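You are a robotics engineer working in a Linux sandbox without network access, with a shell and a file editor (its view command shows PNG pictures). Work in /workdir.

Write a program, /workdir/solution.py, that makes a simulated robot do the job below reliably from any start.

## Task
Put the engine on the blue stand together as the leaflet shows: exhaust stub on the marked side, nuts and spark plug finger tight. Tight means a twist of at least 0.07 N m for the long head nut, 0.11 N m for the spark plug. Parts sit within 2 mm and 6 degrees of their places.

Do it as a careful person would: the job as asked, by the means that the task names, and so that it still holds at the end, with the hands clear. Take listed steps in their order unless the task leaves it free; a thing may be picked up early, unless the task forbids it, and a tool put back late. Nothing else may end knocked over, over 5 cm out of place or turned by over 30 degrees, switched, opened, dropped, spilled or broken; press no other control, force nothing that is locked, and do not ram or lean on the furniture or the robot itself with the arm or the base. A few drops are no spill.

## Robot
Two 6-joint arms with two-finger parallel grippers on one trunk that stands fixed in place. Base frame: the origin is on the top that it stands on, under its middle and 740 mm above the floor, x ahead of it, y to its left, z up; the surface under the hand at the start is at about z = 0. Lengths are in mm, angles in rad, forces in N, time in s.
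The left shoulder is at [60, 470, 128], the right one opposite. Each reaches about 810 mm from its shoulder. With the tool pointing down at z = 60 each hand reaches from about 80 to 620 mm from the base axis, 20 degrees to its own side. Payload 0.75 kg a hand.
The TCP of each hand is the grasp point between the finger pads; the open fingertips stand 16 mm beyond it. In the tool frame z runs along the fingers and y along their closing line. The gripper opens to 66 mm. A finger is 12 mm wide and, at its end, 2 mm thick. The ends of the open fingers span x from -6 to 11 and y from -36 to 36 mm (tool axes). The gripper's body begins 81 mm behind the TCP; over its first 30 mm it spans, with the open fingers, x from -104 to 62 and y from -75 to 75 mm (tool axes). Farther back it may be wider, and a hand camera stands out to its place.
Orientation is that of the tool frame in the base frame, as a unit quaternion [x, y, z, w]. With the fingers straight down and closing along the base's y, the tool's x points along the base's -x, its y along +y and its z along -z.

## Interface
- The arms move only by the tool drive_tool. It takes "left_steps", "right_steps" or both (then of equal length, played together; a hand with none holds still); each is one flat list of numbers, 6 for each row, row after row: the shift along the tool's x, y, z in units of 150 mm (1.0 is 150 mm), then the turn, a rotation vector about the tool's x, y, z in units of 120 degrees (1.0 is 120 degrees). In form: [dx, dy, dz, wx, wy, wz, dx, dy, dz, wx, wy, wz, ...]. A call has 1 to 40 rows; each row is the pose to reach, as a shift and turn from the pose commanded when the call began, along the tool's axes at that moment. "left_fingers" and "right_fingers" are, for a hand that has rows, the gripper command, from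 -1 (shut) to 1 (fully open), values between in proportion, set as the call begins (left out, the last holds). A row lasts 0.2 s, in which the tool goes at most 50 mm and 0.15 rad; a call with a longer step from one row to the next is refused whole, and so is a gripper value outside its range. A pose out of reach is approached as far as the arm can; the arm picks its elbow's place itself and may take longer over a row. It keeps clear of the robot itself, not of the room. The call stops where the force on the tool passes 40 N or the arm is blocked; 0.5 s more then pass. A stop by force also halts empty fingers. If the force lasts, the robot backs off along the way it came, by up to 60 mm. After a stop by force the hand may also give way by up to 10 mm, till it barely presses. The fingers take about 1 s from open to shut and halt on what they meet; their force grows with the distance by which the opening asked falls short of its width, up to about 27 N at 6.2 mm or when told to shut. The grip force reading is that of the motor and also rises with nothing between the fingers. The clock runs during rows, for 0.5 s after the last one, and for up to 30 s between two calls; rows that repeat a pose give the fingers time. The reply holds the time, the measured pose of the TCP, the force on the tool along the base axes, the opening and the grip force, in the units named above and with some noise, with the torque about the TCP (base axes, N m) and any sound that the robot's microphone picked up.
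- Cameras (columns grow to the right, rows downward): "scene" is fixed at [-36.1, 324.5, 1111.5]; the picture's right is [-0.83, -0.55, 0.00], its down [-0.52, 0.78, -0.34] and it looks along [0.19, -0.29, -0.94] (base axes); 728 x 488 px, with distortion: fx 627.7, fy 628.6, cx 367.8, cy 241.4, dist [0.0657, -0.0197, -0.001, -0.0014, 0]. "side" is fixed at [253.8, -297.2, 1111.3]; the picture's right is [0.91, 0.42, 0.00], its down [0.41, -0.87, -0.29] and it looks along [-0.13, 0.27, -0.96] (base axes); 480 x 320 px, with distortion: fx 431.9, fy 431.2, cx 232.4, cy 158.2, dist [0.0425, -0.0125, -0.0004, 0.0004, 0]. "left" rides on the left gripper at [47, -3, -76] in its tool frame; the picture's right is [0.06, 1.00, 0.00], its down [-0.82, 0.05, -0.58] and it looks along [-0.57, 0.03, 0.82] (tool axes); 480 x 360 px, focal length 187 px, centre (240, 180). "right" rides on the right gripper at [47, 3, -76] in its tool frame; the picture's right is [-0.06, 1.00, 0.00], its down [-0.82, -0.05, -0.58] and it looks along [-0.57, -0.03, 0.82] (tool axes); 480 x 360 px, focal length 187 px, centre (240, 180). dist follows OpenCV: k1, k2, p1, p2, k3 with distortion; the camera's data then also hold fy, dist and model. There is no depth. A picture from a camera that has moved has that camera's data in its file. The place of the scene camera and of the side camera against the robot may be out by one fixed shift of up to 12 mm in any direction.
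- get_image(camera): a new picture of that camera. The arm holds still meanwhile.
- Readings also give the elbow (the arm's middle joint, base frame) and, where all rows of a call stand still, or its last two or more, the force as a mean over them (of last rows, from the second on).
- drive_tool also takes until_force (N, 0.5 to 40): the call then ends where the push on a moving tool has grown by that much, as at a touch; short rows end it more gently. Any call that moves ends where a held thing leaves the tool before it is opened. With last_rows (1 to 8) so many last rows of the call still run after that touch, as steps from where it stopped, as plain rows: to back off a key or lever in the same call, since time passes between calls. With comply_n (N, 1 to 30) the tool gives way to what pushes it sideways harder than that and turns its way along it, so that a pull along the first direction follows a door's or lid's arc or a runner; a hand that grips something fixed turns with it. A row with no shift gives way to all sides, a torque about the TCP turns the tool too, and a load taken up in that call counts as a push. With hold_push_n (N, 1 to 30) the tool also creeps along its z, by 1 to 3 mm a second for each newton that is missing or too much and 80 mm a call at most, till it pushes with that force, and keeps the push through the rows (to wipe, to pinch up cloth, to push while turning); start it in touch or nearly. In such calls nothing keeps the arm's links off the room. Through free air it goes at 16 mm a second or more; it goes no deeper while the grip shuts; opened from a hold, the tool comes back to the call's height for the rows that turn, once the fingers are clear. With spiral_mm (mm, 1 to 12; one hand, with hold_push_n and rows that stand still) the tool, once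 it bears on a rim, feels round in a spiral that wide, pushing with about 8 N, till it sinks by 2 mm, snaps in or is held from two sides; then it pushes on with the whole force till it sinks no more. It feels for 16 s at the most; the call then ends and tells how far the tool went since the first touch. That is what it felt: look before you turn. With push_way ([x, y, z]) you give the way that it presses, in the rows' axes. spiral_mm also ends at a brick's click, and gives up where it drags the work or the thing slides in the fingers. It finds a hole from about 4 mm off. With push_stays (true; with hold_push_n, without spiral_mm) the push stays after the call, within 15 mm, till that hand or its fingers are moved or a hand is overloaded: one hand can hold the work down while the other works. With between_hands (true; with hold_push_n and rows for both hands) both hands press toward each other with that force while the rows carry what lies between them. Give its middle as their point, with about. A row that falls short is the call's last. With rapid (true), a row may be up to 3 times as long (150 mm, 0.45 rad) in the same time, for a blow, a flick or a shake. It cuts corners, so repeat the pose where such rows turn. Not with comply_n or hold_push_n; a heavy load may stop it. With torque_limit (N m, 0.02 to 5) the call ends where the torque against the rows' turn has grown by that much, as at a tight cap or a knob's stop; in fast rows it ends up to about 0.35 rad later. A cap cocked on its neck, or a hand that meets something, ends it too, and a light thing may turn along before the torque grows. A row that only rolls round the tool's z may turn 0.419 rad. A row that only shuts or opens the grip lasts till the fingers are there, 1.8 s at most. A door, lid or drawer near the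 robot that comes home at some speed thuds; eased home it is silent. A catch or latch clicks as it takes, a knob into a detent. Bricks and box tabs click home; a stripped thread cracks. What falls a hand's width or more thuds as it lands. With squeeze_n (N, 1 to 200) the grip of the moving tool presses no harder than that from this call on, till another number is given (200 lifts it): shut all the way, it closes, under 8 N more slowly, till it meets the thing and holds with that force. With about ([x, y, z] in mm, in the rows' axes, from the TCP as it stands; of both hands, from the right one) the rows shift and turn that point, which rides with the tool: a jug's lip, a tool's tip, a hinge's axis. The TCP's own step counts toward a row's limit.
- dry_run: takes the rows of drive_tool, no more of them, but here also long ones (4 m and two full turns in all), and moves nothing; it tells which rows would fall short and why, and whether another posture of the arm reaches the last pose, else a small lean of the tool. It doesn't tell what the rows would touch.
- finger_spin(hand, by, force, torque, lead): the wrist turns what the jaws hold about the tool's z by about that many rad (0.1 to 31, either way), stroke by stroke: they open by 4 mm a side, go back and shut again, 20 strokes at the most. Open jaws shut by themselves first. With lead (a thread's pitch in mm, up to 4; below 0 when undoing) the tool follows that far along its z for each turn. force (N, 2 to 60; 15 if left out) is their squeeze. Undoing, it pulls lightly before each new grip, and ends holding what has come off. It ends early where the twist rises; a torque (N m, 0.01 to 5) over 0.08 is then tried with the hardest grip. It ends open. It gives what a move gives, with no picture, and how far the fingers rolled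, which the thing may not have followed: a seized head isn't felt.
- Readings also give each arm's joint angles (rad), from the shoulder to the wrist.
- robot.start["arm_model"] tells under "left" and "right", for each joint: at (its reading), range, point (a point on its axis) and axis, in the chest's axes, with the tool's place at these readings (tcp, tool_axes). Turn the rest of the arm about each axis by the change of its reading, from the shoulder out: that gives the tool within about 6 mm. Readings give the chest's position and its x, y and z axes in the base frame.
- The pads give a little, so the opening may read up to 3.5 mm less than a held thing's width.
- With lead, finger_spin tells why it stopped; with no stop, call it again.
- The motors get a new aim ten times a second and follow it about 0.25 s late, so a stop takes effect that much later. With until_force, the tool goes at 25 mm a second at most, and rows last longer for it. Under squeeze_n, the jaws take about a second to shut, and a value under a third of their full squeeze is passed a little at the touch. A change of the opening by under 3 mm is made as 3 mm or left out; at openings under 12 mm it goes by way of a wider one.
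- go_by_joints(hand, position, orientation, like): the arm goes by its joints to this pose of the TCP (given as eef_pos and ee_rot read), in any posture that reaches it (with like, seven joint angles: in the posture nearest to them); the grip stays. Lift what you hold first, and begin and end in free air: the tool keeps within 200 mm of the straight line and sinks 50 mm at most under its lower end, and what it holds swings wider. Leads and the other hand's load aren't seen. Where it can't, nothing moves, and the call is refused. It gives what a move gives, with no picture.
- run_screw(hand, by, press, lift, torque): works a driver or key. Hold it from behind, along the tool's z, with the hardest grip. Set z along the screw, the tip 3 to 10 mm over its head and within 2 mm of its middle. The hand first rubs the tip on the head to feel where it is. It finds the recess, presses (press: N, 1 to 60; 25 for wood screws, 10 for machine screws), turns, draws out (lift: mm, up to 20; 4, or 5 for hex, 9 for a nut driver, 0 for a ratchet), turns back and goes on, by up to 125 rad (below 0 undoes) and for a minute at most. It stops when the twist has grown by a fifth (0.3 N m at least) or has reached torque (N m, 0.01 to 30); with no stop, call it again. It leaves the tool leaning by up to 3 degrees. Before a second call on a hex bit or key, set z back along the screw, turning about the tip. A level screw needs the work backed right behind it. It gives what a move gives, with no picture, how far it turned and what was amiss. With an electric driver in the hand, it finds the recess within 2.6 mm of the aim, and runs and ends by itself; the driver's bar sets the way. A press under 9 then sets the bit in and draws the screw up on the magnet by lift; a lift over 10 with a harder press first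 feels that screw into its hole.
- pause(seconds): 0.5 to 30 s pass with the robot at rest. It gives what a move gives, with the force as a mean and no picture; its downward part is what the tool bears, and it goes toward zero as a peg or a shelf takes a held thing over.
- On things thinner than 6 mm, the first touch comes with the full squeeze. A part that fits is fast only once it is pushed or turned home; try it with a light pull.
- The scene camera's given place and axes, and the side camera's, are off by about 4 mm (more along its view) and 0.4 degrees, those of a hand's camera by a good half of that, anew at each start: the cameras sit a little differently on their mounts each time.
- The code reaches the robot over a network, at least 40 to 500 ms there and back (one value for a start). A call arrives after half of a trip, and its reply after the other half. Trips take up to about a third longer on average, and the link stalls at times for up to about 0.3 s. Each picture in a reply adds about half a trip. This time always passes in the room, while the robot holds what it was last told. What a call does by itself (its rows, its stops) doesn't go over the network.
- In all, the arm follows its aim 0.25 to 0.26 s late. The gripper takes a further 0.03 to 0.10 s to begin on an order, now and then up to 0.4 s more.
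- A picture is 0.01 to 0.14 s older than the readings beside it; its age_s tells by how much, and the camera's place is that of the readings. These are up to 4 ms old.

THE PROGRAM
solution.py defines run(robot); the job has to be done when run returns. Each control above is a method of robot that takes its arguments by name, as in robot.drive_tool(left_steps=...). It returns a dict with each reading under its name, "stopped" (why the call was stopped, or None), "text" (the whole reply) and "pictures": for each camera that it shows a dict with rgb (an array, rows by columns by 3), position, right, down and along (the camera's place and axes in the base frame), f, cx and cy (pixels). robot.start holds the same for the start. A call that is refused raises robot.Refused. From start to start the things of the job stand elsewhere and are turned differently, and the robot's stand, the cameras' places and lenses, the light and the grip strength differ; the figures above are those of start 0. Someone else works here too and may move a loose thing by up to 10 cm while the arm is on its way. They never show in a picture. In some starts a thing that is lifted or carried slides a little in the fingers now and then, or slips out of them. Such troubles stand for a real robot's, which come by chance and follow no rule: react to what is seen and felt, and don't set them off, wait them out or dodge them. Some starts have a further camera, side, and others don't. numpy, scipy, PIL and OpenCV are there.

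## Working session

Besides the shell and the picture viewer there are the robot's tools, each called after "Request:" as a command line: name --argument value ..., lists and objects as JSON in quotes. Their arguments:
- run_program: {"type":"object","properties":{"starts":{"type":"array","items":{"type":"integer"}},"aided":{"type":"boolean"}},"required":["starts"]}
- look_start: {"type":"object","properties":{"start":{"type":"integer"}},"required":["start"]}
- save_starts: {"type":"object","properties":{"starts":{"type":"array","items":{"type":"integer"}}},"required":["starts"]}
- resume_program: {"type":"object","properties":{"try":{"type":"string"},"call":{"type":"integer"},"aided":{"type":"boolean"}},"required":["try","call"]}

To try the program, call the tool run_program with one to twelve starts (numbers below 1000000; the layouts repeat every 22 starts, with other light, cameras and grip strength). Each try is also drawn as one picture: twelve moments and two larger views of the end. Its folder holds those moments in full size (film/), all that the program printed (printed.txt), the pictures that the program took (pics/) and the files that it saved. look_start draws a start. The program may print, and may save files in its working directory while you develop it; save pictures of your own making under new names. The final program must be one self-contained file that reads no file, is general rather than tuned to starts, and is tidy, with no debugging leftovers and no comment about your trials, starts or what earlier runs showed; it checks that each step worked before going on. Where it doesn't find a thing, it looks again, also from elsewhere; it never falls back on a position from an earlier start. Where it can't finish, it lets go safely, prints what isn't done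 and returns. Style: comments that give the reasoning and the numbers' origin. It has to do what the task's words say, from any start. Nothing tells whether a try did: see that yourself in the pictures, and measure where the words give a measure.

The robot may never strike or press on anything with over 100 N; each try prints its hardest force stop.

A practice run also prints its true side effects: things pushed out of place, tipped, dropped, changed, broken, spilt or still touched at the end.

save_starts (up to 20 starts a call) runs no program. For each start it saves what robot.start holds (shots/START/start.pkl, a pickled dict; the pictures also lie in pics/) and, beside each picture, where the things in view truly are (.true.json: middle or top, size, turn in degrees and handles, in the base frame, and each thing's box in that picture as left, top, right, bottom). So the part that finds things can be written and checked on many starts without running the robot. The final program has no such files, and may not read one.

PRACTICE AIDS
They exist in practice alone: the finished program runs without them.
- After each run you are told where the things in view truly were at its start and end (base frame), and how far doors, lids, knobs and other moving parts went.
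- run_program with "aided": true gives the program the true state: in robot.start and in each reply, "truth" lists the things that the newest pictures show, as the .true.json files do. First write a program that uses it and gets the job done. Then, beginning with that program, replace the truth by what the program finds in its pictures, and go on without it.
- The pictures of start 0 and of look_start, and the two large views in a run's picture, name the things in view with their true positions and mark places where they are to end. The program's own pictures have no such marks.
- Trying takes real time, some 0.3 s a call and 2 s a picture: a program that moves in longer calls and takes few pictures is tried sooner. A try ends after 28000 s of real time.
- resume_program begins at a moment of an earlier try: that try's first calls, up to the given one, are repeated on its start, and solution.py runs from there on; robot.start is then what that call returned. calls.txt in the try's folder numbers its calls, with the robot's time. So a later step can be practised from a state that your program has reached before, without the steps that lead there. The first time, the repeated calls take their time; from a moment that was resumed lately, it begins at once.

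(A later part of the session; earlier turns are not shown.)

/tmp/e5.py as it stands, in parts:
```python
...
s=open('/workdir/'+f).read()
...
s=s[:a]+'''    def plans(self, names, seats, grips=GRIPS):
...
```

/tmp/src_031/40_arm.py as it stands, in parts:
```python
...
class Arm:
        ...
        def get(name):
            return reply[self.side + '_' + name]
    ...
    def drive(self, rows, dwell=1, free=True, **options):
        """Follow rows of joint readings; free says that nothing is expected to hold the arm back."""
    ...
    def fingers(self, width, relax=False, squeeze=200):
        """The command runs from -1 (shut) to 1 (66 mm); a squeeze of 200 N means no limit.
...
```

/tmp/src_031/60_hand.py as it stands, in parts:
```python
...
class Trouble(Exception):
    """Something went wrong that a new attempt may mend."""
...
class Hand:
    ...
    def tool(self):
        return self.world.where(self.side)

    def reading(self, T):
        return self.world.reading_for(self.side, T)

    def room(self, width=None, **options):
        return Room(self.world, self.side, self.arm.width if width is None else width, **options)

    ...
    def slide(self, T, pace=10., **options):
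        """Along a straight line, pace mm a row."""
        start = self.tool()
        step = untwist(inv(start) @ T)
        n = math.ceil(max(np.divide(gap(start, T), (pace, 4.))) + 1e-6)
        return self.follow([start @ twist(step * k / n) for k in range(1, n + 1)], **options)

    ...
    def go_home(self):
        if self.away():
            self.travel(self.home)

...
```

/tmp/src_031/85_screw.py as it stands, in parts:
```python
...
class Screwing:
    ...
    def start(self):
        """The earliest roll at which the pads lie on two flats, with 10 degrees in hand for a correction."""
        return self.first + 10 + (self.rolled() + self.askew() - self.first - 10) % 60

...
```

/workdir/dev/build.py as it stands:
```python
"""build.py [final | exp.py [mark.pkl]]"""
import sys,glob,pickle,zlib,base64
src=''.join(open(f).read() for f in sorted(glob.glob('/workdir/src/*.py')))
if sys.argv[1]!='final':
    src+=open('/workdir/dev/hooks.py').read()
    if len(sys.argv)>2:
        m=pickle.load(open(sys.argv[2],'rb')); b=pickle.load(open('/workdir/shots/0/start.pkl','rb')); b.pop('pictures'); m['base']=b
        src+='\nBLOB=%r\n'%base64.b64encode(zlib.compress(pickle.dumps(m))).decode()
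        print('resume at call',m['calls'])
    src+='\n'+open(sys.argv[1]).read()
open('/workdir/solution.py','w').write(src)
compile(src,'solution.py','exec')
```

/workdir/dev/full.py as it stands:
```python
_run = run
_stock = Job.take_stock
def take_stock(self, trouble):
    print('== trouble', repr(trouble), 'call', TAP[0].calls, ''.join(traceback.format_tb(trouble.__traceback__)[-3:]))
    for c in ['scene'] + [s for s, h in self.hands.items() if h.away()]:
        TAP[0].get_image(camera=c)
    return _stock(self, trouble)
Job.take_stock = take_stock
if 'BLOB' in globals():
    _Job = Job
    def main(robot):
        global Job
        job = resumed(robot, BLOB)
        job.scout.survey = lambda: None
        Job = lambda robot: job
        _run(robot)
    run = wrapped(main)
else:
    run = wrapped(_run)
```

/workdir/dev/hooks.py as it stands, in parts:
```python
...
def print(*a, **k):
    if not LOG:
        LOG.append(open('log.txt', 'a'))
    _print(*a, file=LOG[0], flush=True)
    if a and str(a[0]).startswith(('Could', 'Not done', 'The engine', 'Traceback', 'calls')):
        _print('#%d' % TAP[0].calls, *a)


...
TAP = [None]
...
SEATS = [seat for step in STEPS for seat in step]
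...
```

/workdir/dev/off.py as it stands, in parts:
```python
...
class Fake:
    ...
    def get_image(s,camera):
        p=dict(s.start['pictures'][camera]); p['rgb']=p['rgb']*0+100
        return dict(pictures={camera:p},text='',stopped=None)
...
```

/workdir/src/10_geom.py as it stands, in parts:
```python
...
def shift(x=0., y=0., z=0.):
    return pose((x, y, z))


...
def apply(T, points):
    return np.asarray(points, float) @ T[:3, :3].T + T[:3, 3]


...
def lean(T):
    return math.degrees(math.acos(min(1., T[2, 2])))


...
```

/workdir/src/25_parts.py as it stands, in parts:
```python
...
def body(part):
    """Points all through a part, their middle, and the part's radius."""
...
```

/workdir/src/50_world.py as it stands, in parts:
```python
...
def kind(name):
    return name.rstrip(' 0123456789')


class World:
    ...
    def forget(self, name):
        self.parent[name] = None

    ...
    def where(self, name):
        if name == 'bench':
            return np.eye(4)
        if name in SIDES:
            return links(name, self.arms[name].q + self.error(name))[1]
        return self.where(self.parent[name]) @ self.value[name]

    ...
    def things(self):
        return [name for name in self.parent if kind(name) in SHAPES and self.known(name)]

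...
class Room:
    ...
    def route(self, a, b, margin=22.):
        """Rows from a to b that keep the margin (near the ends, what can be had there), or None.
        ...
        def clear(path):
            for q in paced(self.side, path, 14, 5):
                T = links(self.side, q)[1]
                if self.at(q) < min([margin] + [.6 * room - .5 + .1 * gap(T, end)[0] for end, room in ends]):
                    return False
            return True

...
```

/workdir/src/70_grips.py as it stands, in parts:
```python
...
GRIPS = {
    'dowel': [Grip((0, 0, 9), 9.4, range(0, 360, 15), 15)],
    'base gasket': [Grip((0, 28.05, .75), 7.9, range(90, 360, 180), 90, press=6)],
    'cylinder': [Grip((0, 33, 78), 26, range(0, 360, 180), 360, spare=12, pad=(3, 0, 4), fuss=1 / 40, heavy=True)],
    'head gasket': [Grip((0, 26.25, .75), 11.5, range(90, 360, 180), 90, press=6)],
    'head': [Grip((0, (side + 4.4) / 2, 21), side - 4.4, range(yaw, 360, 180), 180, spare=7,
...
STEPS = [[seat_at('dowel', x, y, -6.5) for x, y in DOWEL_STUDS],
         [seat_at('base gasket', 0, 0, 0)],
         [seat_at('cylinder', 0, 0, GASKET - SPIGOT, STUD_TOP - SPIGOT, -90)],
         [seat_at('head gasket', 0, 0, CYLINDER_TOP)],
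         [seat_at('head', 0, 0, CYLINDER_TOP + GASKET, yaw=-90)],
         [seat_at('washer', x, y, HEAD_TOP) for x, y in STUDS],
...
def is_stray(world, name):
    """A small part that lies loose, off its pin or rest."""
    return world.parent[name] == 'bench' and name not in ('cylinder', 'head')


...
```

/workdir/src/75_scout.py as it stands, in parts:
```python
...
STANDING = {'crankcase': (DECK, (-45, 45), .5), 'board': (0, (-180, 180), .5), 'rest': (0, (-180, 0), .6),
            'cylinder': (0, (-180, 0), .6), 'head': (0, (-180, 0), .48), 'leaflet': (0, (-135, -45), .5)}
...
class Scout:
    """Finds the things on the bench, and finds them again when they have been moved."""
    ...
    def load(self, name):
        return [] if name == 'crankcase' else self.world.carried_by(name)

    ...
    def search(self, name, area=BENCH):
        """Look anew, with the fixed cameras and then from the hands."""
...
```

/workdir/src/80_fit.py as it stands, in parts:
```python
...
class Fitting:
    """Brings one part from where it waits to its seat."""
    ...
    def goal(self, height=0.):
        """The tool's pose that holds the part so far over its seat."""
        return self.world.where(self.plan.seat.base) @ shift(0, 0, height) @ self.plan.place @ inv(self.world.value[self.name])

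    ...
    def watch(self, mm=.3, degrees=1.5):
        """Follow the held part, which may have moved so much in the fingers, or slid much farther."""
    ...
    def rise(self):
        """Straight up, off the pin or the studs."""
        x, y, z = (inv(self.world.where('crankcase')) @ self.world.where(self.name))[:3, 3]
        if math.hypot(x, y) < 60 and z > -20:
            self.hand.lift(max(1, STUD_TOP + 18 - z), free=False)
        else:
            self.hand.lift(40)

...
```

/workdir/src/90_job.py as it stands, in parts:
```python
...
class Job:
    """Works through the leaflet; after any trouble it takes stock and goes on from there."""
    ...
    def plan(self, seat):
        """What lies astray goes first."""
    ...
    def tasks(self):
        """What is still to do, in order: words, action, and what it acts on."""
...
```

```bash
cd /workdir; cat src/72_blots.py src/75_scout.py
```

```text
# ------------------------------------------------------------------ a dropped part in the pictures

class Blot:
    """A patch of a part's colour in one picture."""

    def __init__(self, view, place, covers, part, pixels, spots):
        self.view, self.back, self.covers, self.part = view, inv(place), covers, part
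        self.pixels, self.spot, self.eye = pixels[::1 + len(pixels) // 120], np.median(spots, 0), place[:3, 3]
        self.way = (self.spot - self.eye) / math.dist(self.spot, self.eye)
        # In squares of the part's radius: a whole part covers between 0.6 and 2.
        self.area = ((apply(self.back, spots)[:, 2] / view.focal[0] / body(part)[2]) ** 2).sum()

    def passes(self, point):
        """How near the ray through the patch comes to a point."""
        return np.linalg.norm(np.cross(point - self.eye, self.way))

    def shown(self, T):
        return self.view.shown(apply(self.back @ T, body(self.part)[0]), self.covers)

    def misses(self, T, shown):
        """In mm, for the part at T: from its shown points to its paint, and from the patch to its points."""
        points, _, radius = body(self.part)
        X = apply(self.back @ T, points)
        uv, mm = self.view.project(X), X[:, 2].mean() / self.view.focal[0]
        # The points lie about a tenth of the radius apart.
        return (sample(self.view.unpainted(PAINT[self.part]), uv[None])[0][shown] * mm,
                np.maximum(cKDTree(uv).query(self.pixels)[0] * mm - radius / 15, 0))


def fit_blots(blots, T, rounds):
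    """Move a part from T till it covers the patches and no more; gives the pose and the share that agrees."""
    points, middle, radius = body(blots[0].part)
    # A small part's patches are too coarse to tell a tilt.
    steps, grain = spread(radius / 40, (1.5, 1.5, 1.5) if radius > 20 else (0, 0, 1.5)), 1 + radius / 30
    shown, level = [blot.shown(T) for blot in blots], min(blot.spot[2] for blot in blots)

    def moved(step):
        return pose(apply(T, middle)) @ twist(step) @ pose(-apply(T, middle)) @ T

    def misses(step):
        """The last one draws the part onto what the rays land on."""
        return [*(miss for blot, some in zip(blots, shown) for miss in blot.misses(moved(step), some)),
                np.array([apply(moved(step), points)[:, 2].min() - level]) / 3]

    for _ in range(rounds):
        groups = misses(np.zeros(6))
        miss = np.concatenate(groups)
        J = np.stack([np.concatenate(misses(step)) - miss for step in np.diag(steps)], 1)
        weight = np.concatenate([1 / len(group) / (1 + (group / (2 * grain)) ** 2) for group in groups if len(group)])
        # The damping keeps what the patches don't tell, such as a dowel's turn about its own axis.
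        damping = np.eye(6) * 1e-3 * steps[0] ** 2 * len(groups)
        T = moved(-steps * np.linalg.solve(J.T @ (weight[:, None] * J) + damping, J.T @ (weight * miss)))
    return T, float(np.mean([np.exp(-(group / grain) ** 2).mean() if len(group) else .5 for group in misses(np.zeros(6))[:-1]]))


def reckon(blots):
    """The pose that explains the patches best, with the share that agrees and the share of its edges that show."""
    part = blots[0].part
    _, middle, radius = body(part)
    # Where the rays cross, or, if they run too much alike, near where they land.
    across = [np.eye(3) - .998 * np.outer(blot.way, blot.way) for blot in blots]
    point = np.linalg.solve(sum(across), sum(A @ blot.spot for A, blot in zip(across, blots)))
    yaws = range(0, 360, 30) if part in RESTING else range(0, 90, 15)
    starts = [upright(*point, yaw) @ rest @ shift(*-middle) for rest in RESTING.get(part, [np.eye(4)]) for yaw in yaws]
    fits = sorted((fit_blots(blots, T, 3) for T in starts), key=lambda fit: -fit[1])
    found = []
    for T, agreed in (fit_blots(blots, T, 7) for T, _ in fits[:20]):
        # Outlines alone can't tell a part's top from its underside.
        root = np.diag(1 / spread(2, 3))
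        edges = [blot.view.refine(SHAPES[part], blot.back @ T, blot.back @ T, root, blot.covers)[1] for blot in blots]
        found.append((T, agreed, float(np.mean(edges))))
    return max(found, key=lambda f: 2 * f[1] + f[2])


# ------------------------------------------------------------------ finding things

BENCH = ((-50, 560), (-560, 560))
# For each thing that stands on the bench: the level of its origin, the turns to try first (half of
# them are ruled out by symmetry; the leaflet faces its reader), and the share of its edges that has
# to be found, which lies over what other things and shadows reach.
STANDING = {'crankcase': (DECK, (-45, 45), .5), 'board': (0, (-180, 180), .5), 'rest': (0, (-180, 0), .6),
            'cylinder': (0, (-180, 0), .6), 'head': (0, (-180, 0), .48), 'leaflet': (0, (-135, -45), .5)}


def enough(name):
    """The share of a part's edges that proves it in a near view. An empty boss has rings much like a washer's."""
    return .53 if kind(name) == 'washer' else .43


class Scout:
    """Finds the things on the bench, and finds them again when they have been moved."""

    def __init__(self, robot, world, hands):
        self.robot, self.world, self.hands = robot, world, hands
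        self.fixed = [name for name in robot.start['pictures'] if name not in SIDES]
        self.shares = {}
        for base, load in (('board', ON_BOARD), ('rest', ON_REST)):
            for k, (part, T) in enumerate(load):
                world.put(f'{part} {k}' if base == 'board' else part, base, T, spread((.5, .5, .2), (.3, .3, 2)))

    def load(self, name):
        return [] if name == 'crankcase' else self.world.carried_by(name)

    def spot(self, name, camera, view, area, yaws):
        """Sweep one picture for a thing, and enter it in the world if it is there."""
        world, (z, _, sure) = self.world, STANDING[name]
        finds = view.sweep(world.where(camera), world.shape(name, self.load(name)), z, yaws, area, world.covers(camera, [name]))
        for share, T in finds:
            print('   spot', name, camera, round(share, 2), T[:3, 3].round(), round(heading(T)))
            if share < sure:
                break
            clash = distance(apply(inv(T), robot_shape().skin), stacked(SHAPES[name].solids)) < -15
            if all(lo < v < hi for v, (lo, hi) in zip(T[:2, 3], area)) and not clash:
                world.put(name, 'bench', upright(*T[:2, 3], z, heading(T)), spread((15, 15, .5), (.2, .2, 3)))
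                if name == 'rest' and self.green('base gasket', camera, view) < self.green('head gasket', camera, view):
                    world.nudge(name, spread(0, (0, 0, 180)))
                self.shares = {key: old for key, old in self.shares.items() if key[1] != name}
                return True
        return False

    def green(self, gasket, camera, view):
        """The rest looks the same both ways round, but the base gasket is green and the other copper."""
        band = [(a * x, b * y, .5) for x, y in ((28, 13), (13, 28)) for a in (1, -1) for b in (1, -1)]
        rgb = sample(view.image, view.project(apply(inv(self.world.where(camera)) @ self.world.where(gasket), band))[None])[0]
        return np.median(rgb[:, 1] - rgb[:, 0])

    def compare(self, views):
        """Fit all things in the fixed cameras' views; what shows far worse than before has been moved."""
        for (camera, view), name in itertools.product(views, STANDING):
            if self.world.known(name) and self.world.parent[name] == 'bench':
                share = self.world.see(view, camera, name, self.load(name), least=.5)
                before = self.shares.setdefault((camera, name), share)
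                if before > .55 and share < .6 * before and name != 'crankcase':
                    raise Lost(name)

    def clear_for(self, hand):
        for other in self.hands.values():
            if other is not hand:
                other.go_home()

    def overview(self):
        for hand in self.hands.values():
            hand.go_home()
        return [(name + ' camera', View(self.robot.get_image(camera=name)['pictures'][name])) for name in self.fixed]

    def tour(self, area):
        """Views of a hand camera from high over the area, its middle first."""
        middle = np.mean(area, 1)
        spots = [middle + np.multiply(way, np.ptp(area, axis=1)) / 3 for way in ((0, 0), (0, 1), (0, -1), (1, 0), (-1, 0))]
        for x, y in spots:
            hand = self.hands['left' if y > 0 else 'right']
            self.clear_for(hand)
            # With the fingertips at 280 mm the hand passes over all things, even unknown ones.
            high = [q for q in hand.viewpoints((x, y, 0), 430, 40) if links(hand.side, q)[1][2, 3] > 296]
            if high:
                hand.travel(high[0])
                hand.snap()
                yield hand.camera, hand.view

    def search(self, name, area=BENCH):
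        """Look anew, with the fixed cameras and then from the hands."""
        self.world.forget(name)
        views = self.overview()
        for camera, view in itertools.chain(views, self.tour(area)):
            if self.spot(name, camera, view, area, (-180, 180) if name == 'crankcase' else STANDING[name][1]):
                return self.compare(views)
        raise Lost(name)

    def visit(self, name, distances=(150, 190, 240), over=0.):
        """Take the hands to where a thing should show best, one place after the other, well apart and over a height."""
        views = [(merit, hand, q) for hand in self.hands.values() for merit, q in hand.views_of(name, distances)
                 if links(hand.side, q)[1][2, 3] > over]
        views, used = [view for view in views if view[0] > .08], []

        def wrist(hand, q):
            return apply(links(hand.side, q)[1], (0, 0, -HAND))

        def worth(view):
            """A view from elsewhere tells the depth."""
            return view[0] + min([.3] + [math.dist(wrist(*view[1:]), old) / 500 for old in used])

        while views:
            _, hand, q = max(views, key=worth)
            views = [view for view in views if view[1] is not hand or abs(view[2] - q).max() > 30]
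            self.clear_for(hand)
            if hand.room().route(hand.arm.q, q) is not None:
                used.append(wrist(hand, q))
                hand.travel(q)
                yield hand

    def coloured(self, name, hand):
        """How much of a part has its own colour in a hand's picture. An empty seat has edges much like the part's."""
        points = apply(inv(self.world.where(hand.camera)) @ self.world.where(name), body(kind(name))[0])
        points = points[hand.view.shown(points, self.world.covers(hand.camera, [name]))]
        return np.mean(sample(hand.view.unpainted(PAINT[kind(name)]), hand.view.project(points)[None]) < 1.5) if len(points) else 0

    def confirm(self, name, base, T, sigma, jump=None):
        """Suppose that a thing is at T on base; it is, if it shows there in two views of three."""
        self.world.put(name, base, T, sigma)
        shares = []
        for hand in itertools.islice(self.visit(name), 3):
            shares.append(hand.look(name, base, least=enough(name), jump=jump) * (self.coloured(name, hand) > .3))
            print('   confirm', name, base, shares, self.world.where(name)[:3, 3])
            if sum(share >= enough(name) for share in shares) == 2:
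                return True
            if max(shares) < .2 or len(shares) == 2 and max(shares) < enough(name):
                break
        self.world.forget(name)
        return False

    def orient(self):
        """From afar the cylinder looks the same both ways round, so look for the stub at one end, then at the other."""
        world, best = self.world, [0., 0.]
        for end in (0, 1):
            world.put('stub', 'cylinder', STUB, spread(.5, .5))
            for hand in itertools.islice(self.visit('stub', over=125), 3):
                best[end] = max(best[end], hand.look('stub', 'cylinder'))
                print('   stub', end, best)
                # The bare bench beside the fins reaches 0.4.
                if best[end] > .55:
                    break
            world.forget('stub')
            if best[end] > max(.55 * (1 - end), best[1 - end]):
                return
            world.put('cylinder', 'bench', world.where('cylinder') @ turn('z', 180), spread((4, 4, .5), (.2, .2, 3)))

    def blots(self, name, camera, view):
        """The patches of a part's colour, and of about its size, that no known thing accounts for."""
        world, part, place = self.world, kind(name), self.world.where(camera)
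        paint, radius, back = PAINT[part], body(part)[2], inv(place)
        # Below row 160, a hand's picture shows mostly the gripper.
        uv = np.argwhere(view.paints[paint][:160 if camera.split()[0] in SIDES else None])[:, ::-1]
        rays = view.rays(np.vstack([uv, (0, 0)]))[:-1]
        backs = [other for other in world.things() if kind(other) in ('board', 'rest')
                 or paint != 'grey' and other != 'leaflet' and PAINT.get(kind(other)) != paint]
        alike = world.covers(camera, [name, *backs]) + trim_shape().placed(back @ world.where('crankcase')) * (paint == 'brass')
        # A gasket's glints and fringes come in all colours.
        for gasket in {'base gasket', 'head gasket'}.intersection(world.things()) - {name}:
            alike += card_shape().placed(back @ world.where(gasket))
        far = place[2, 3] / np.maximum(-rays @ place[2, :3], 1e-3)
        far = np.minimum(far, depth(rays, [planes for other in backs for planes in world.shape(other).placed(back @ world.where(other))]))
        spots = apply(place, rays * far[:, None])
        keep = ((spots[:, :2] > np.min(BENCH, 1)) & (spots[:, :2] < np.max(BENCH, 1))).all(1)
        keep[keep] = np.isinf(depth(rays[keep], alike, -4 if camera.split()[0] in SIDES else -9))
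        uv, spots = uv[keep], spots[keep]
        mask = np.zeros(view.size[::-1], np.uint8)
        mask[uv[:, 1], uv[:, 0]] = 1
        # Thin streaks are grain or fringes, unless the part itself is thin in the picture.
        if radius > 20:
            mask = cv2.morphologyEx(mask, cv2.MORPH_OPEN, np.ones((2, 2)), anchor=(0, 0))
        labels = cv2.connectedComponents(cv2.dilate(mask, np.ones((3, 3))))[1][uv[:, 1], uv[:, 0]]
        covers = world.covers(camera, [name])
        blots = [Blot(view, place, covers, part, uv[labels == k], spots[labels == k]) for k in set(labels) - {0}]
        return [blot for blot in blots if .15 < blot.area < 5 and abs(blot.spot[1]) < BENCH[1][1] - 40]

    def inspect(self, name, spot):
        """Look at a spot from three sides; if the part lies there, enter it in the world."""
        world, blots = self.world, []
        _, middle, radius = body(kind(name))
        world.put(name, 'bench', upright(*spot) @ shift(*-middle[:2]), spread(1, 1))
        # The fingertips keep over the part however it lies.
        for count, hand in enumerate(self.visit(name, np.array((130, 170, 220)) + 1.5 * radius, spot[2] + 2 * radius + 30)):
            hand.look('crankcase')
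            blot = min(self.blots(name, hand.camera, hand.view), key=lambda blot: blot.passes(spot), default=None)
            blots += [blot] if blot and blot.passes(spot) < radius + 20 else []
            # Glare can take the colour out of one view.
            if len(blots) == 3 or count > (3 if blots else 0):
                break
        T, agreed, edges = reckon(blots) if blots else (None, 0, 0)
        print('   inspect', name, spot, len(blots), 'agreed %.2f edges %.2f' % (agreed, edges), T is not None and (apply(T, middle), lean(T)))
        if agreed < .7 or edges < .2:
            world.forget(name)
            return False
        # Pictures tell a height worst; a part that seems to be within 6 mm of a top lies on it.
        height = world.height(name, apply(T, SHAPES[kind(name)].skin))
        T = shift(0, 0, -height * (height < 6)) @ T
        if name in STANDING and lean(T) < 7 and T[2, 3] < 6:
            world.put(name, 'bench', upright(*T[:2, 3], 0, heading(T)), spread((3, 3, .5), (.2, .2, 3)))
        else:
            world.put(name, 'bench', T, scatter(spread((2, 2, .7), 4 if radius > 20 else (1, 1, 8)), inv(T) @ pose(apply(T, middle))))
        hand.see(name)
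        return True

    def outlooks(self, name, middle):
        """Views of the fixed cameras, then of the hands, in rings round a spot."""
        yield from self.overview()
        for radius, count in ((0, 1), (150, 5), (330, 8)):
            for way in np.arange(count) * 360 / count:
                x, y = np.clip(apply(upright(*middle, 0, way), (radius, 0, 0))[:2], np.min(BENCH, 1) + 50, np.max(BENCH, 1) - 80)
                self.world.put(name, 'bench', upright(x, y), spread(1, 1))
                hand = next(self.visit(name, (250, 300), 140), None)
                self.world.forget(name)
                if hand:
                    hand.look('crankcase')
                    yield hand.camera, hand.view

    def hunt(self, name, middle):
        """Look for a dropped part by its colour; whole patches near where it fell go first."""
        def doubt(blot):
            return math.dist(blot.spot[:2], middle) - 400 * min(blot.area, .8)

        tried = []
        for camera, view in self.outlooks(name, middle):
            for blot in sorted(self.blots(name, camera, view), key=doubt)[:3]:
                print('   blot', name, camera, blot.spot)
                if all(math.dist(blot.spot, spot) > 20 for spot in tried):
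                    tried.append(blot.spot)
                    if self.inspect(name, blot.spot):
                        return True
        return False

    def survey(self):
        pictures = self.robot.start['pictures']
        views = [(name + ' camera', View(pictures[name])) for name in self.fixed]
        for camera, view in views:
            self.world.put(camera, 'bench', view.place, spread(8, .4))
        near = [(hand.camera, hand.view) for hand in self.hands.values()]
        for name, (_, yaws, _) in STANDING.items():
            # From afar, the leaflet's four plain edges are easily taken for the room's.
            any(self.spot(name, camera, view, BENCH, yaws) for camera, view in (near + views if name == 'leaflet' else views + near))
        self.compare(views)

    def calibrate(self, hand):
        """Look at the crankcase from several sides, each time from nearer, to learn the joints' offsets."""
        used, shares = [hand.home], []
        for far in (260, 200, 170, 220, 190):
            spots = hand.viewpoints(apply(self.world.where('crankcase'), (0, 0, 50)), far, (far - 100) / 3)
            if spots:
                used.append(max(spots, key=lambda q: min(50, min(abs(q - u)[3:].max() for u in used)) - .1 * abs(q - hand.arm.q).max()))
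                hand.travel(used[-1])
                shares.append(hand.look('crankcase'))
            if sum(share > .5 for share in shares) == 3:
                return
        raise Lost('crankcase')
```

```bash
cd /workdir/dev; cat off2.py; timeout 500 python3 off2.py 3 2>&1 | tail -15
```

```text
# blind run through the whole flow: every look succeeds (or fails at random), parts are where believed
from off import *
import off,random
g=off.g; random.seed(int(sys.argv[2]) if len(sys.argv)>2 else 0); P=float(sys.argv[3]) if len(sys.argv)>3 else 0
real=g['World'].see
def see(self,view,camera,name,others=(),**kw):
    if g['TAP'][0].calls==0: return real(self,view,camera,name,others,**kw)
    return .1 if random.random()<P and g["TAP"][0].calls>30 and name not in STANDING else .8
g['World'].see=see
F=g['Fitting']; take=F.take; CUR=[0]
def t(self): CUR[0]=self.grip.width-1; return take(self)
F.take=t
dt=Fake.drive_tool
def drive_tool(s,**kw):
    for h in SIDES:
        if kw.get(h+'_fingers')==-1: kw[h+'_fingers']=CUR[0]/33-1
    r=dt(s,**kw) if not any(h+'_steps' in kw and not np.reshape(kw[h+'_steps'],(-1,6))[:,:5].any() and np.any(kw[h+'_steps']) for h in SIDES) else roll(s,**kw)
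    return r
def roll(s,**kw):
    for h in SIDES:
        if h+'_steps' in kw:
            a=kw[h+'_steps'][-1]*120; s.cmd[h]=s.cmd[h]@turn('z',a); T=links(h,joints(h,s.cmd[h])+np.array([0,.7,.5,0,0,0]))[1]
            s.r[h+'_eef_pos']=T[:3,3]; s.r[h+'_ee_rot']=Rotation.from_matrix(T[:3,:3]).as_quat()
    return dict(s.r,text='')
Fake.drive_tool=drive_tool
g['Screwing'].tighten=lambda self:(self.wedges and (self.square_up(),print('SQ',lean(self.slant),self.askew(),self.hand.tool()[2,1])),self.centre(pad=3.5),.2)[2]
os.makedirs('/tmp/off',exist_ok=True); os.chdir('/tmp/off'); g['run'](Fake(int(sys.argv[1])))
#776 The engine is together.
#776 calls 776 robot s 0.0 real s 89 cpu 90 rss 222
```

```bash
cd /workdir; grep -h "== truth" runs/031_start*/log.txt | head -5; python3 - <<'E'
import pickle
L=pickle.load(open('/workdir/runs/031_start200/calls.pkl','rb'))
for e in L[::-1]:
    if e[1]=='get_image': print(e[0],e[2],str(e[3].get('truth'))[:1500]); break
for e in L[::-1]:
    if e[1]=='drive_tool': print(e[0],str(e[3].get('truth'))[:300]); break
E
```

```text
== truth dowel 1 scene [('dowel sleeve', [107.0, -121.0, 20.0], 0), ('dowel sleeve', [174.0, -157.0, 16.0], 90)]
== truth base gasket scene [('base gasket', [91.0, 168.0, 17.0], 25), ('head gasket', [47.0, 110.0, 22.0], 0)]
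== truth head scene [('head gasket', [199.0, 20.0, 187.0], 0), ('cylinder head', [246.0, 316.0, 11.0], 0), ('head washer', [124.0, -238.0, 22.0], 0), ('long head nut', [134.0, -168.0, 22.0], 0), ('long head nut', [164.0, -208.0, 22.0], 0), ('long head nut', [194.0, -248.0, 22.0], 0), ('long head nut', [224.0, -288.0, 22.0], 0)]
== truth dowel 0 scene [('dowel sleeve', [162.0, -201.0, 4.0], 90), ('dowel sleeve', [16.0, -229.0, 20.0], 0)]
== truth dowel 1 scene [('dowel sleeve', [70.0, -166.0, 20.0], 0), ('dowel sleeve', [37.0, -67.0, 4.0], 90)]
55 {'camera': 'scene'} [{'name': 'dowel sleeve', 'centre': [107.0, -121.0, 20.0], 'size': [10.0, 10.0, 15.0], 'yaw': -113.0, 'tilt': 0, 'foot_top_z': [12.0, 27.0]}, {'name': 'dowel sleeve', 'centre': [174.0, -157.0, 16.0], 'size': [10.0, 10.0, 15.0], 'yaw': -126.0, 'tilt': 90, 'foot_top_z': [10.0, 23.0]}, {'name': 'base gasket', 'centre': [44.0, 230.0, 22.0], 'size': [64.0, 64.0, 1.0], 'yaw': -85.0, 'tilt': 0, 'foot_top_z': [21.0, 22.0]}, {'name': 'cylinder', 'centre': [194.0, 194.0, 39.0], 'size': [70.0, 102.0, 78.0], 'yaw': -65.0, 'tilt': 0, 'foot_top_z': [0.0, 78.0]}, {'name': 'head gasket', 'centre': [52.0, 127.0, 22.0], 'size': [64.0, 64.0, 1.0], 'yaw': -85.0, 'tilt': 0, 'foot_top_z': [21.0, 22.0]}, {'name': 'cylinder head', 'centre': [226.0, 323.0, 11.0], 'size': [70.0, 92.0, 22.0], 'yaw': -124.0, 'tilt': 0, 'foot_top_z': [0.0, 22.0]}, {'name': 'head washer', 'centre': [153.0, -140.0, 22.0], 'size': [14.0, 14.0, 2.0], 'yaw': -113.0, 'tilt': 0, 'foot_top_z': [21.0, 23.0]}, {'name': 'head washer', 'centre': [133.0, -186.0, 22.0], 'size': [14.0, 14.0, 2.0], 'yaw': -113.0, 'tilt': 0, 'foot_top_z': [21.0, 23.0]}, {'name': 'head washer', 'centre': [114.0, -232.0, 22.0], 'size': [14.0, 14.0, 2.0], 'yaw': -113.0, 'tilt': 0, 'foot_top_z':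 [21.0, 23.0]}, {'name': 'head washer', 'centre': [94.0, -278.0, 22.0], 'size': [14.0, 14.0, 2.0], 'yaw': -113.0, 'tilt': 0, 'foot_top_z': [21.0, 23.0]}, {'name': 'long head nut', 'centre': [199.0, -160.0, 22.0], 'size': [11.0, 13.0, 19.0], 'yaw': -113.0, 'tilt': 0, '
54 [{'name': 'dowel sleeve', 'centre': [107.0, -121.0, 20.0], 'size': [10.0, 10.0, 15.0], 'yaw': -113.0, 'tilt': 0, 'foot_top_z': [12.0, 27.0]}, {'name': 'dowel sleeve', 'centre': [174.0, -157.0, 16.0], 'size': [10.0, 10.0, 15.0], 'yaw': -126.0, 'tilt': 90, 'foot_top_z': [10.0, 23.0]}, {'name': 'base g
```

```bash
cd /workdir; cat > dev/chaos.py <<'E'
# ---- self-made drops, to practise the recovery
import re
START = int(re.search(r'start(\d+)', os.getcwd()).group(1))
CAP = 3600
DROPS = list(PLAN.get(START, []))
SKIP = START in PLAN
WORD = {'dowel': 'dowel sleeve', 'head': 'cylinder head', 'washer': 'head washer', 'nut': 'long head nut', 'plug': 'spark plug'}

def truth_of(name, near):
    for back, e in enumerate(TAP[0].log[::-1][:12]):
        ts = [t for t in e[3].get('truth') or [] if t['name'] == WORD.get(kind(name), kind(name))]
        if ts:
            t = min(ts, key=lambda t: math.dist(t['centre'][:2], near[:2]))
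            return t['centre'], 'tilt', t['tilt'], 'yaw', t['yaw'], 'z', t.get('foot_top_z'), 'back', back

def believed(world, name):
    T = world.where(name)
    m = apply(T, body(kind(name))[1])
    return m, 'lean %.0f' % lean(T), 'truth', truth_of(name, m)

_carry = Fitting.carry
def carry(self):
    todo = next((d for d in DROPS if d[0] == self.part), None)
    if todo and not self.stray:
        DROPS.remove(todo)
        self.rise(); self.watch(.4, 2)
        rows = self.hand.room().route(self.arm.q, self.hand.reading(self.goal(self.plan.seat.hover)))
        k = max(1, int(round(todo[1] * len(rows))))
        self.arm.drive(rows[:k])
        if len(todo) > 2:
            self.hand.slide(shift(*todo[2]) @ self.hand.tool())
        print('== chaos drop', self.name, todo, self.world.where(self.name)[:3, 3])
        self.arm.fingers(self.arm.width + 9); self.arm.fingers(0)
        JOB[0].failures[self.name] = 2
        raise Trouble('chaos')
    return _carry(self)
Fitting.carry = carry
JOB = [None]

_find = Job.find
def find(self, name):
    near = self.lost.get(name, (0, 0))
    try:
        _find(self, name)
        print('== found', name, self.world.parent[name], *believed(self.world, name), 'call', TAP[0].calls)
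    except Trouble:
        for h in self.hands.values():
            h.go_home()
        TAP[0].get_image(camera='scene')
        print('== not found', name, truth_of(name, near), 'call', TAP[0].calls)
        raise
Job.find = find

_inspect = Scout.inspect
def inspect(self, name, spot):
    r = _inspect(self, name, spot)
    print('== inspected', name, r, *(believed(self.world, name) if r else (spot, truth_of(name, spot))), 'call', TAP[0].calls)
    return r
Scout.inspect = inspect

_take = Fitting.take
def take(self):
    _take(self)
    print('== taken', self.name, 'pinch', self.pinch, *believed(self.world, self.name), 'call', TAP[0].calls)
Fitting.take = take

if SKIP:
    def screw(self, seat):
        self.tight.add(seat)
    Job.screw = screw

_work = Job.work
def work(self):
    JOB[0] = self
    if SKIP:
        last = max([i for i, step in enumerate(STEPS) if any(d[0] == step[0].kind for d in PLAN[START])], default=8)
        for i, step in enumerate(STEPS):
            for seat in step[i <= last:]:
                self.fitted.setdefault(seat, 'phantom')
    for _ in range(6):
        _work(self)
        task = next(self.tasks(), None)
        if task is None:
            return
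        what = task[2]
        part = what.kind if isinstance(what, Seat) else kind(what) if isinstance(what, str) else None
        if part not in GRIPS or part in STANDING:
            return
        seat = next(s for s in SEATS if s.kind == part and s not in self.fitted)
        name = what if isinstance(what, str) else next((n for n in self.world.things() if kind(n) == part and is_stray(self.world, n)), None)
        print('== chaos gives up', name, 'call', TAP[0].calls)
        if name is None:
            return
        self.lost.pop(name, None); self.world.forget(name); self.fitted[seat] = name
        self.failures.clear()
Job.work = work
E
cat > dev/chaos1.py <<'E'
PLAN = {
 200: [('dowel', .3), ('cylinder', .3), ('washer', .5)],
 201: [('base gasket', .4), ('head', .3), ('nut', .6)],
 202: [('dowel', .6), ('cylinder', .6), ('plug', .6)],
 203: [('head gasket', 1, (3, -6, 0)), ('head', .6), ('washer', .35)],
 205: [('dowel', .8), ('cylinder', .8), ('plug', .8)],
 207: [('base gasket', .2), ('head', .8), ('washer', .6)],
 209: [('dowel', .15), ('cylinder', 1, (5, 3, 0)), ('washer', .1)],
 212: [('head gasket', .5), ('head', 1, (-3, -6, 0)), ('nut', 1, (7, 7, 0))],
 214: [('dowel', .45), ('cylinder', .45), ('washer', .4)],
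 216: [('base gasket', .7), ('head', .45), ('nut', .45)],
 217: [('base gasket', .55), ('head gasket', .3), ('washer', .8)],
 218: [('cylinder', .7), ('head', .7), ('plug', .3)],
}
E
grep -n "fitted" src/*.py | grep -v 90_job; cat dev/full.py dev/chaos1.py dev/chaos.py > /tmp/exp.py; python3 dev/build.py /tmp/exp.py; cat dev/off.py | head -60
```

```text
src/25_parts.py:200:    """In the tool frame. The fingers' edges were fitted to the hand cameras' pictures at many widths."""
src/50_world.py:109:        """What is fixed or fitted, and large enough to tell where a hand is."""
# a perfect arm without pictures, to shake out slips in the code
from dbg import *
import time
g={}; exec(open('/workdir/solution.py').read(),g); globals().update({k:v for k,v in g.items() if not k.startswith('__')})
class Fake:
    class Refused(Exception): pass
    def __init__(s,i):
        s.start=pickle.load(open(f'/workdir/shots/{i}/start.pkl','rb')); s.r={k:v for k,v in s.start.items() if k!='pictures'}
        s.cmd={h:links(h,joints(h,pose(s.r[h+'_eef_pos'],Rotation.from_quat(s.r[h+'_ee_rot']).as_matrix()))-np.array([0,.7,.5,0,0,0]))[1] for h in SIDES}
    def get_image(s,camera):
        p=dict(s.start['pictures'][camera]); p['rgb']=p['rgb']*0+100
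        return dict(pictures={camera:p},text='',stopped=None)
    def drive_tool(s,**kw):
        for h in SIDES:
            if h+'_steps' in kw:
                rows=np.reshape(kw[h+'_steps'],(-1,6))*spread(150,120); last=np.eye(4)
                for r in rows:
                    d,a=gap(last,twist(r)); assert d<50 and a<8.5,(d,a); last=twist(r)
                s.cmd[h]=s.cmd[h]@last; T=links(h,joints(h,s.cmd[h])+np.array([0,.7,.5,0,0,0]))[1]
                s.r[h+'_eef_pos']=T[:3,3]; s.r[h+'_ee_rot']=Rotation.from_matrix(T[:3,:3]).as_quat()
            if h+'_fingers' in kw: s.r[h+'_grip_width']=33*(kw[h+'_fingers']+1)
        return dict(s.r,text='')
if __name__=='__main__':
    os.makedirs('/tmp/off',exist_ok=True); os.chdir('/tmp/off'); run(Fake(int(sys.argv[1])))
```

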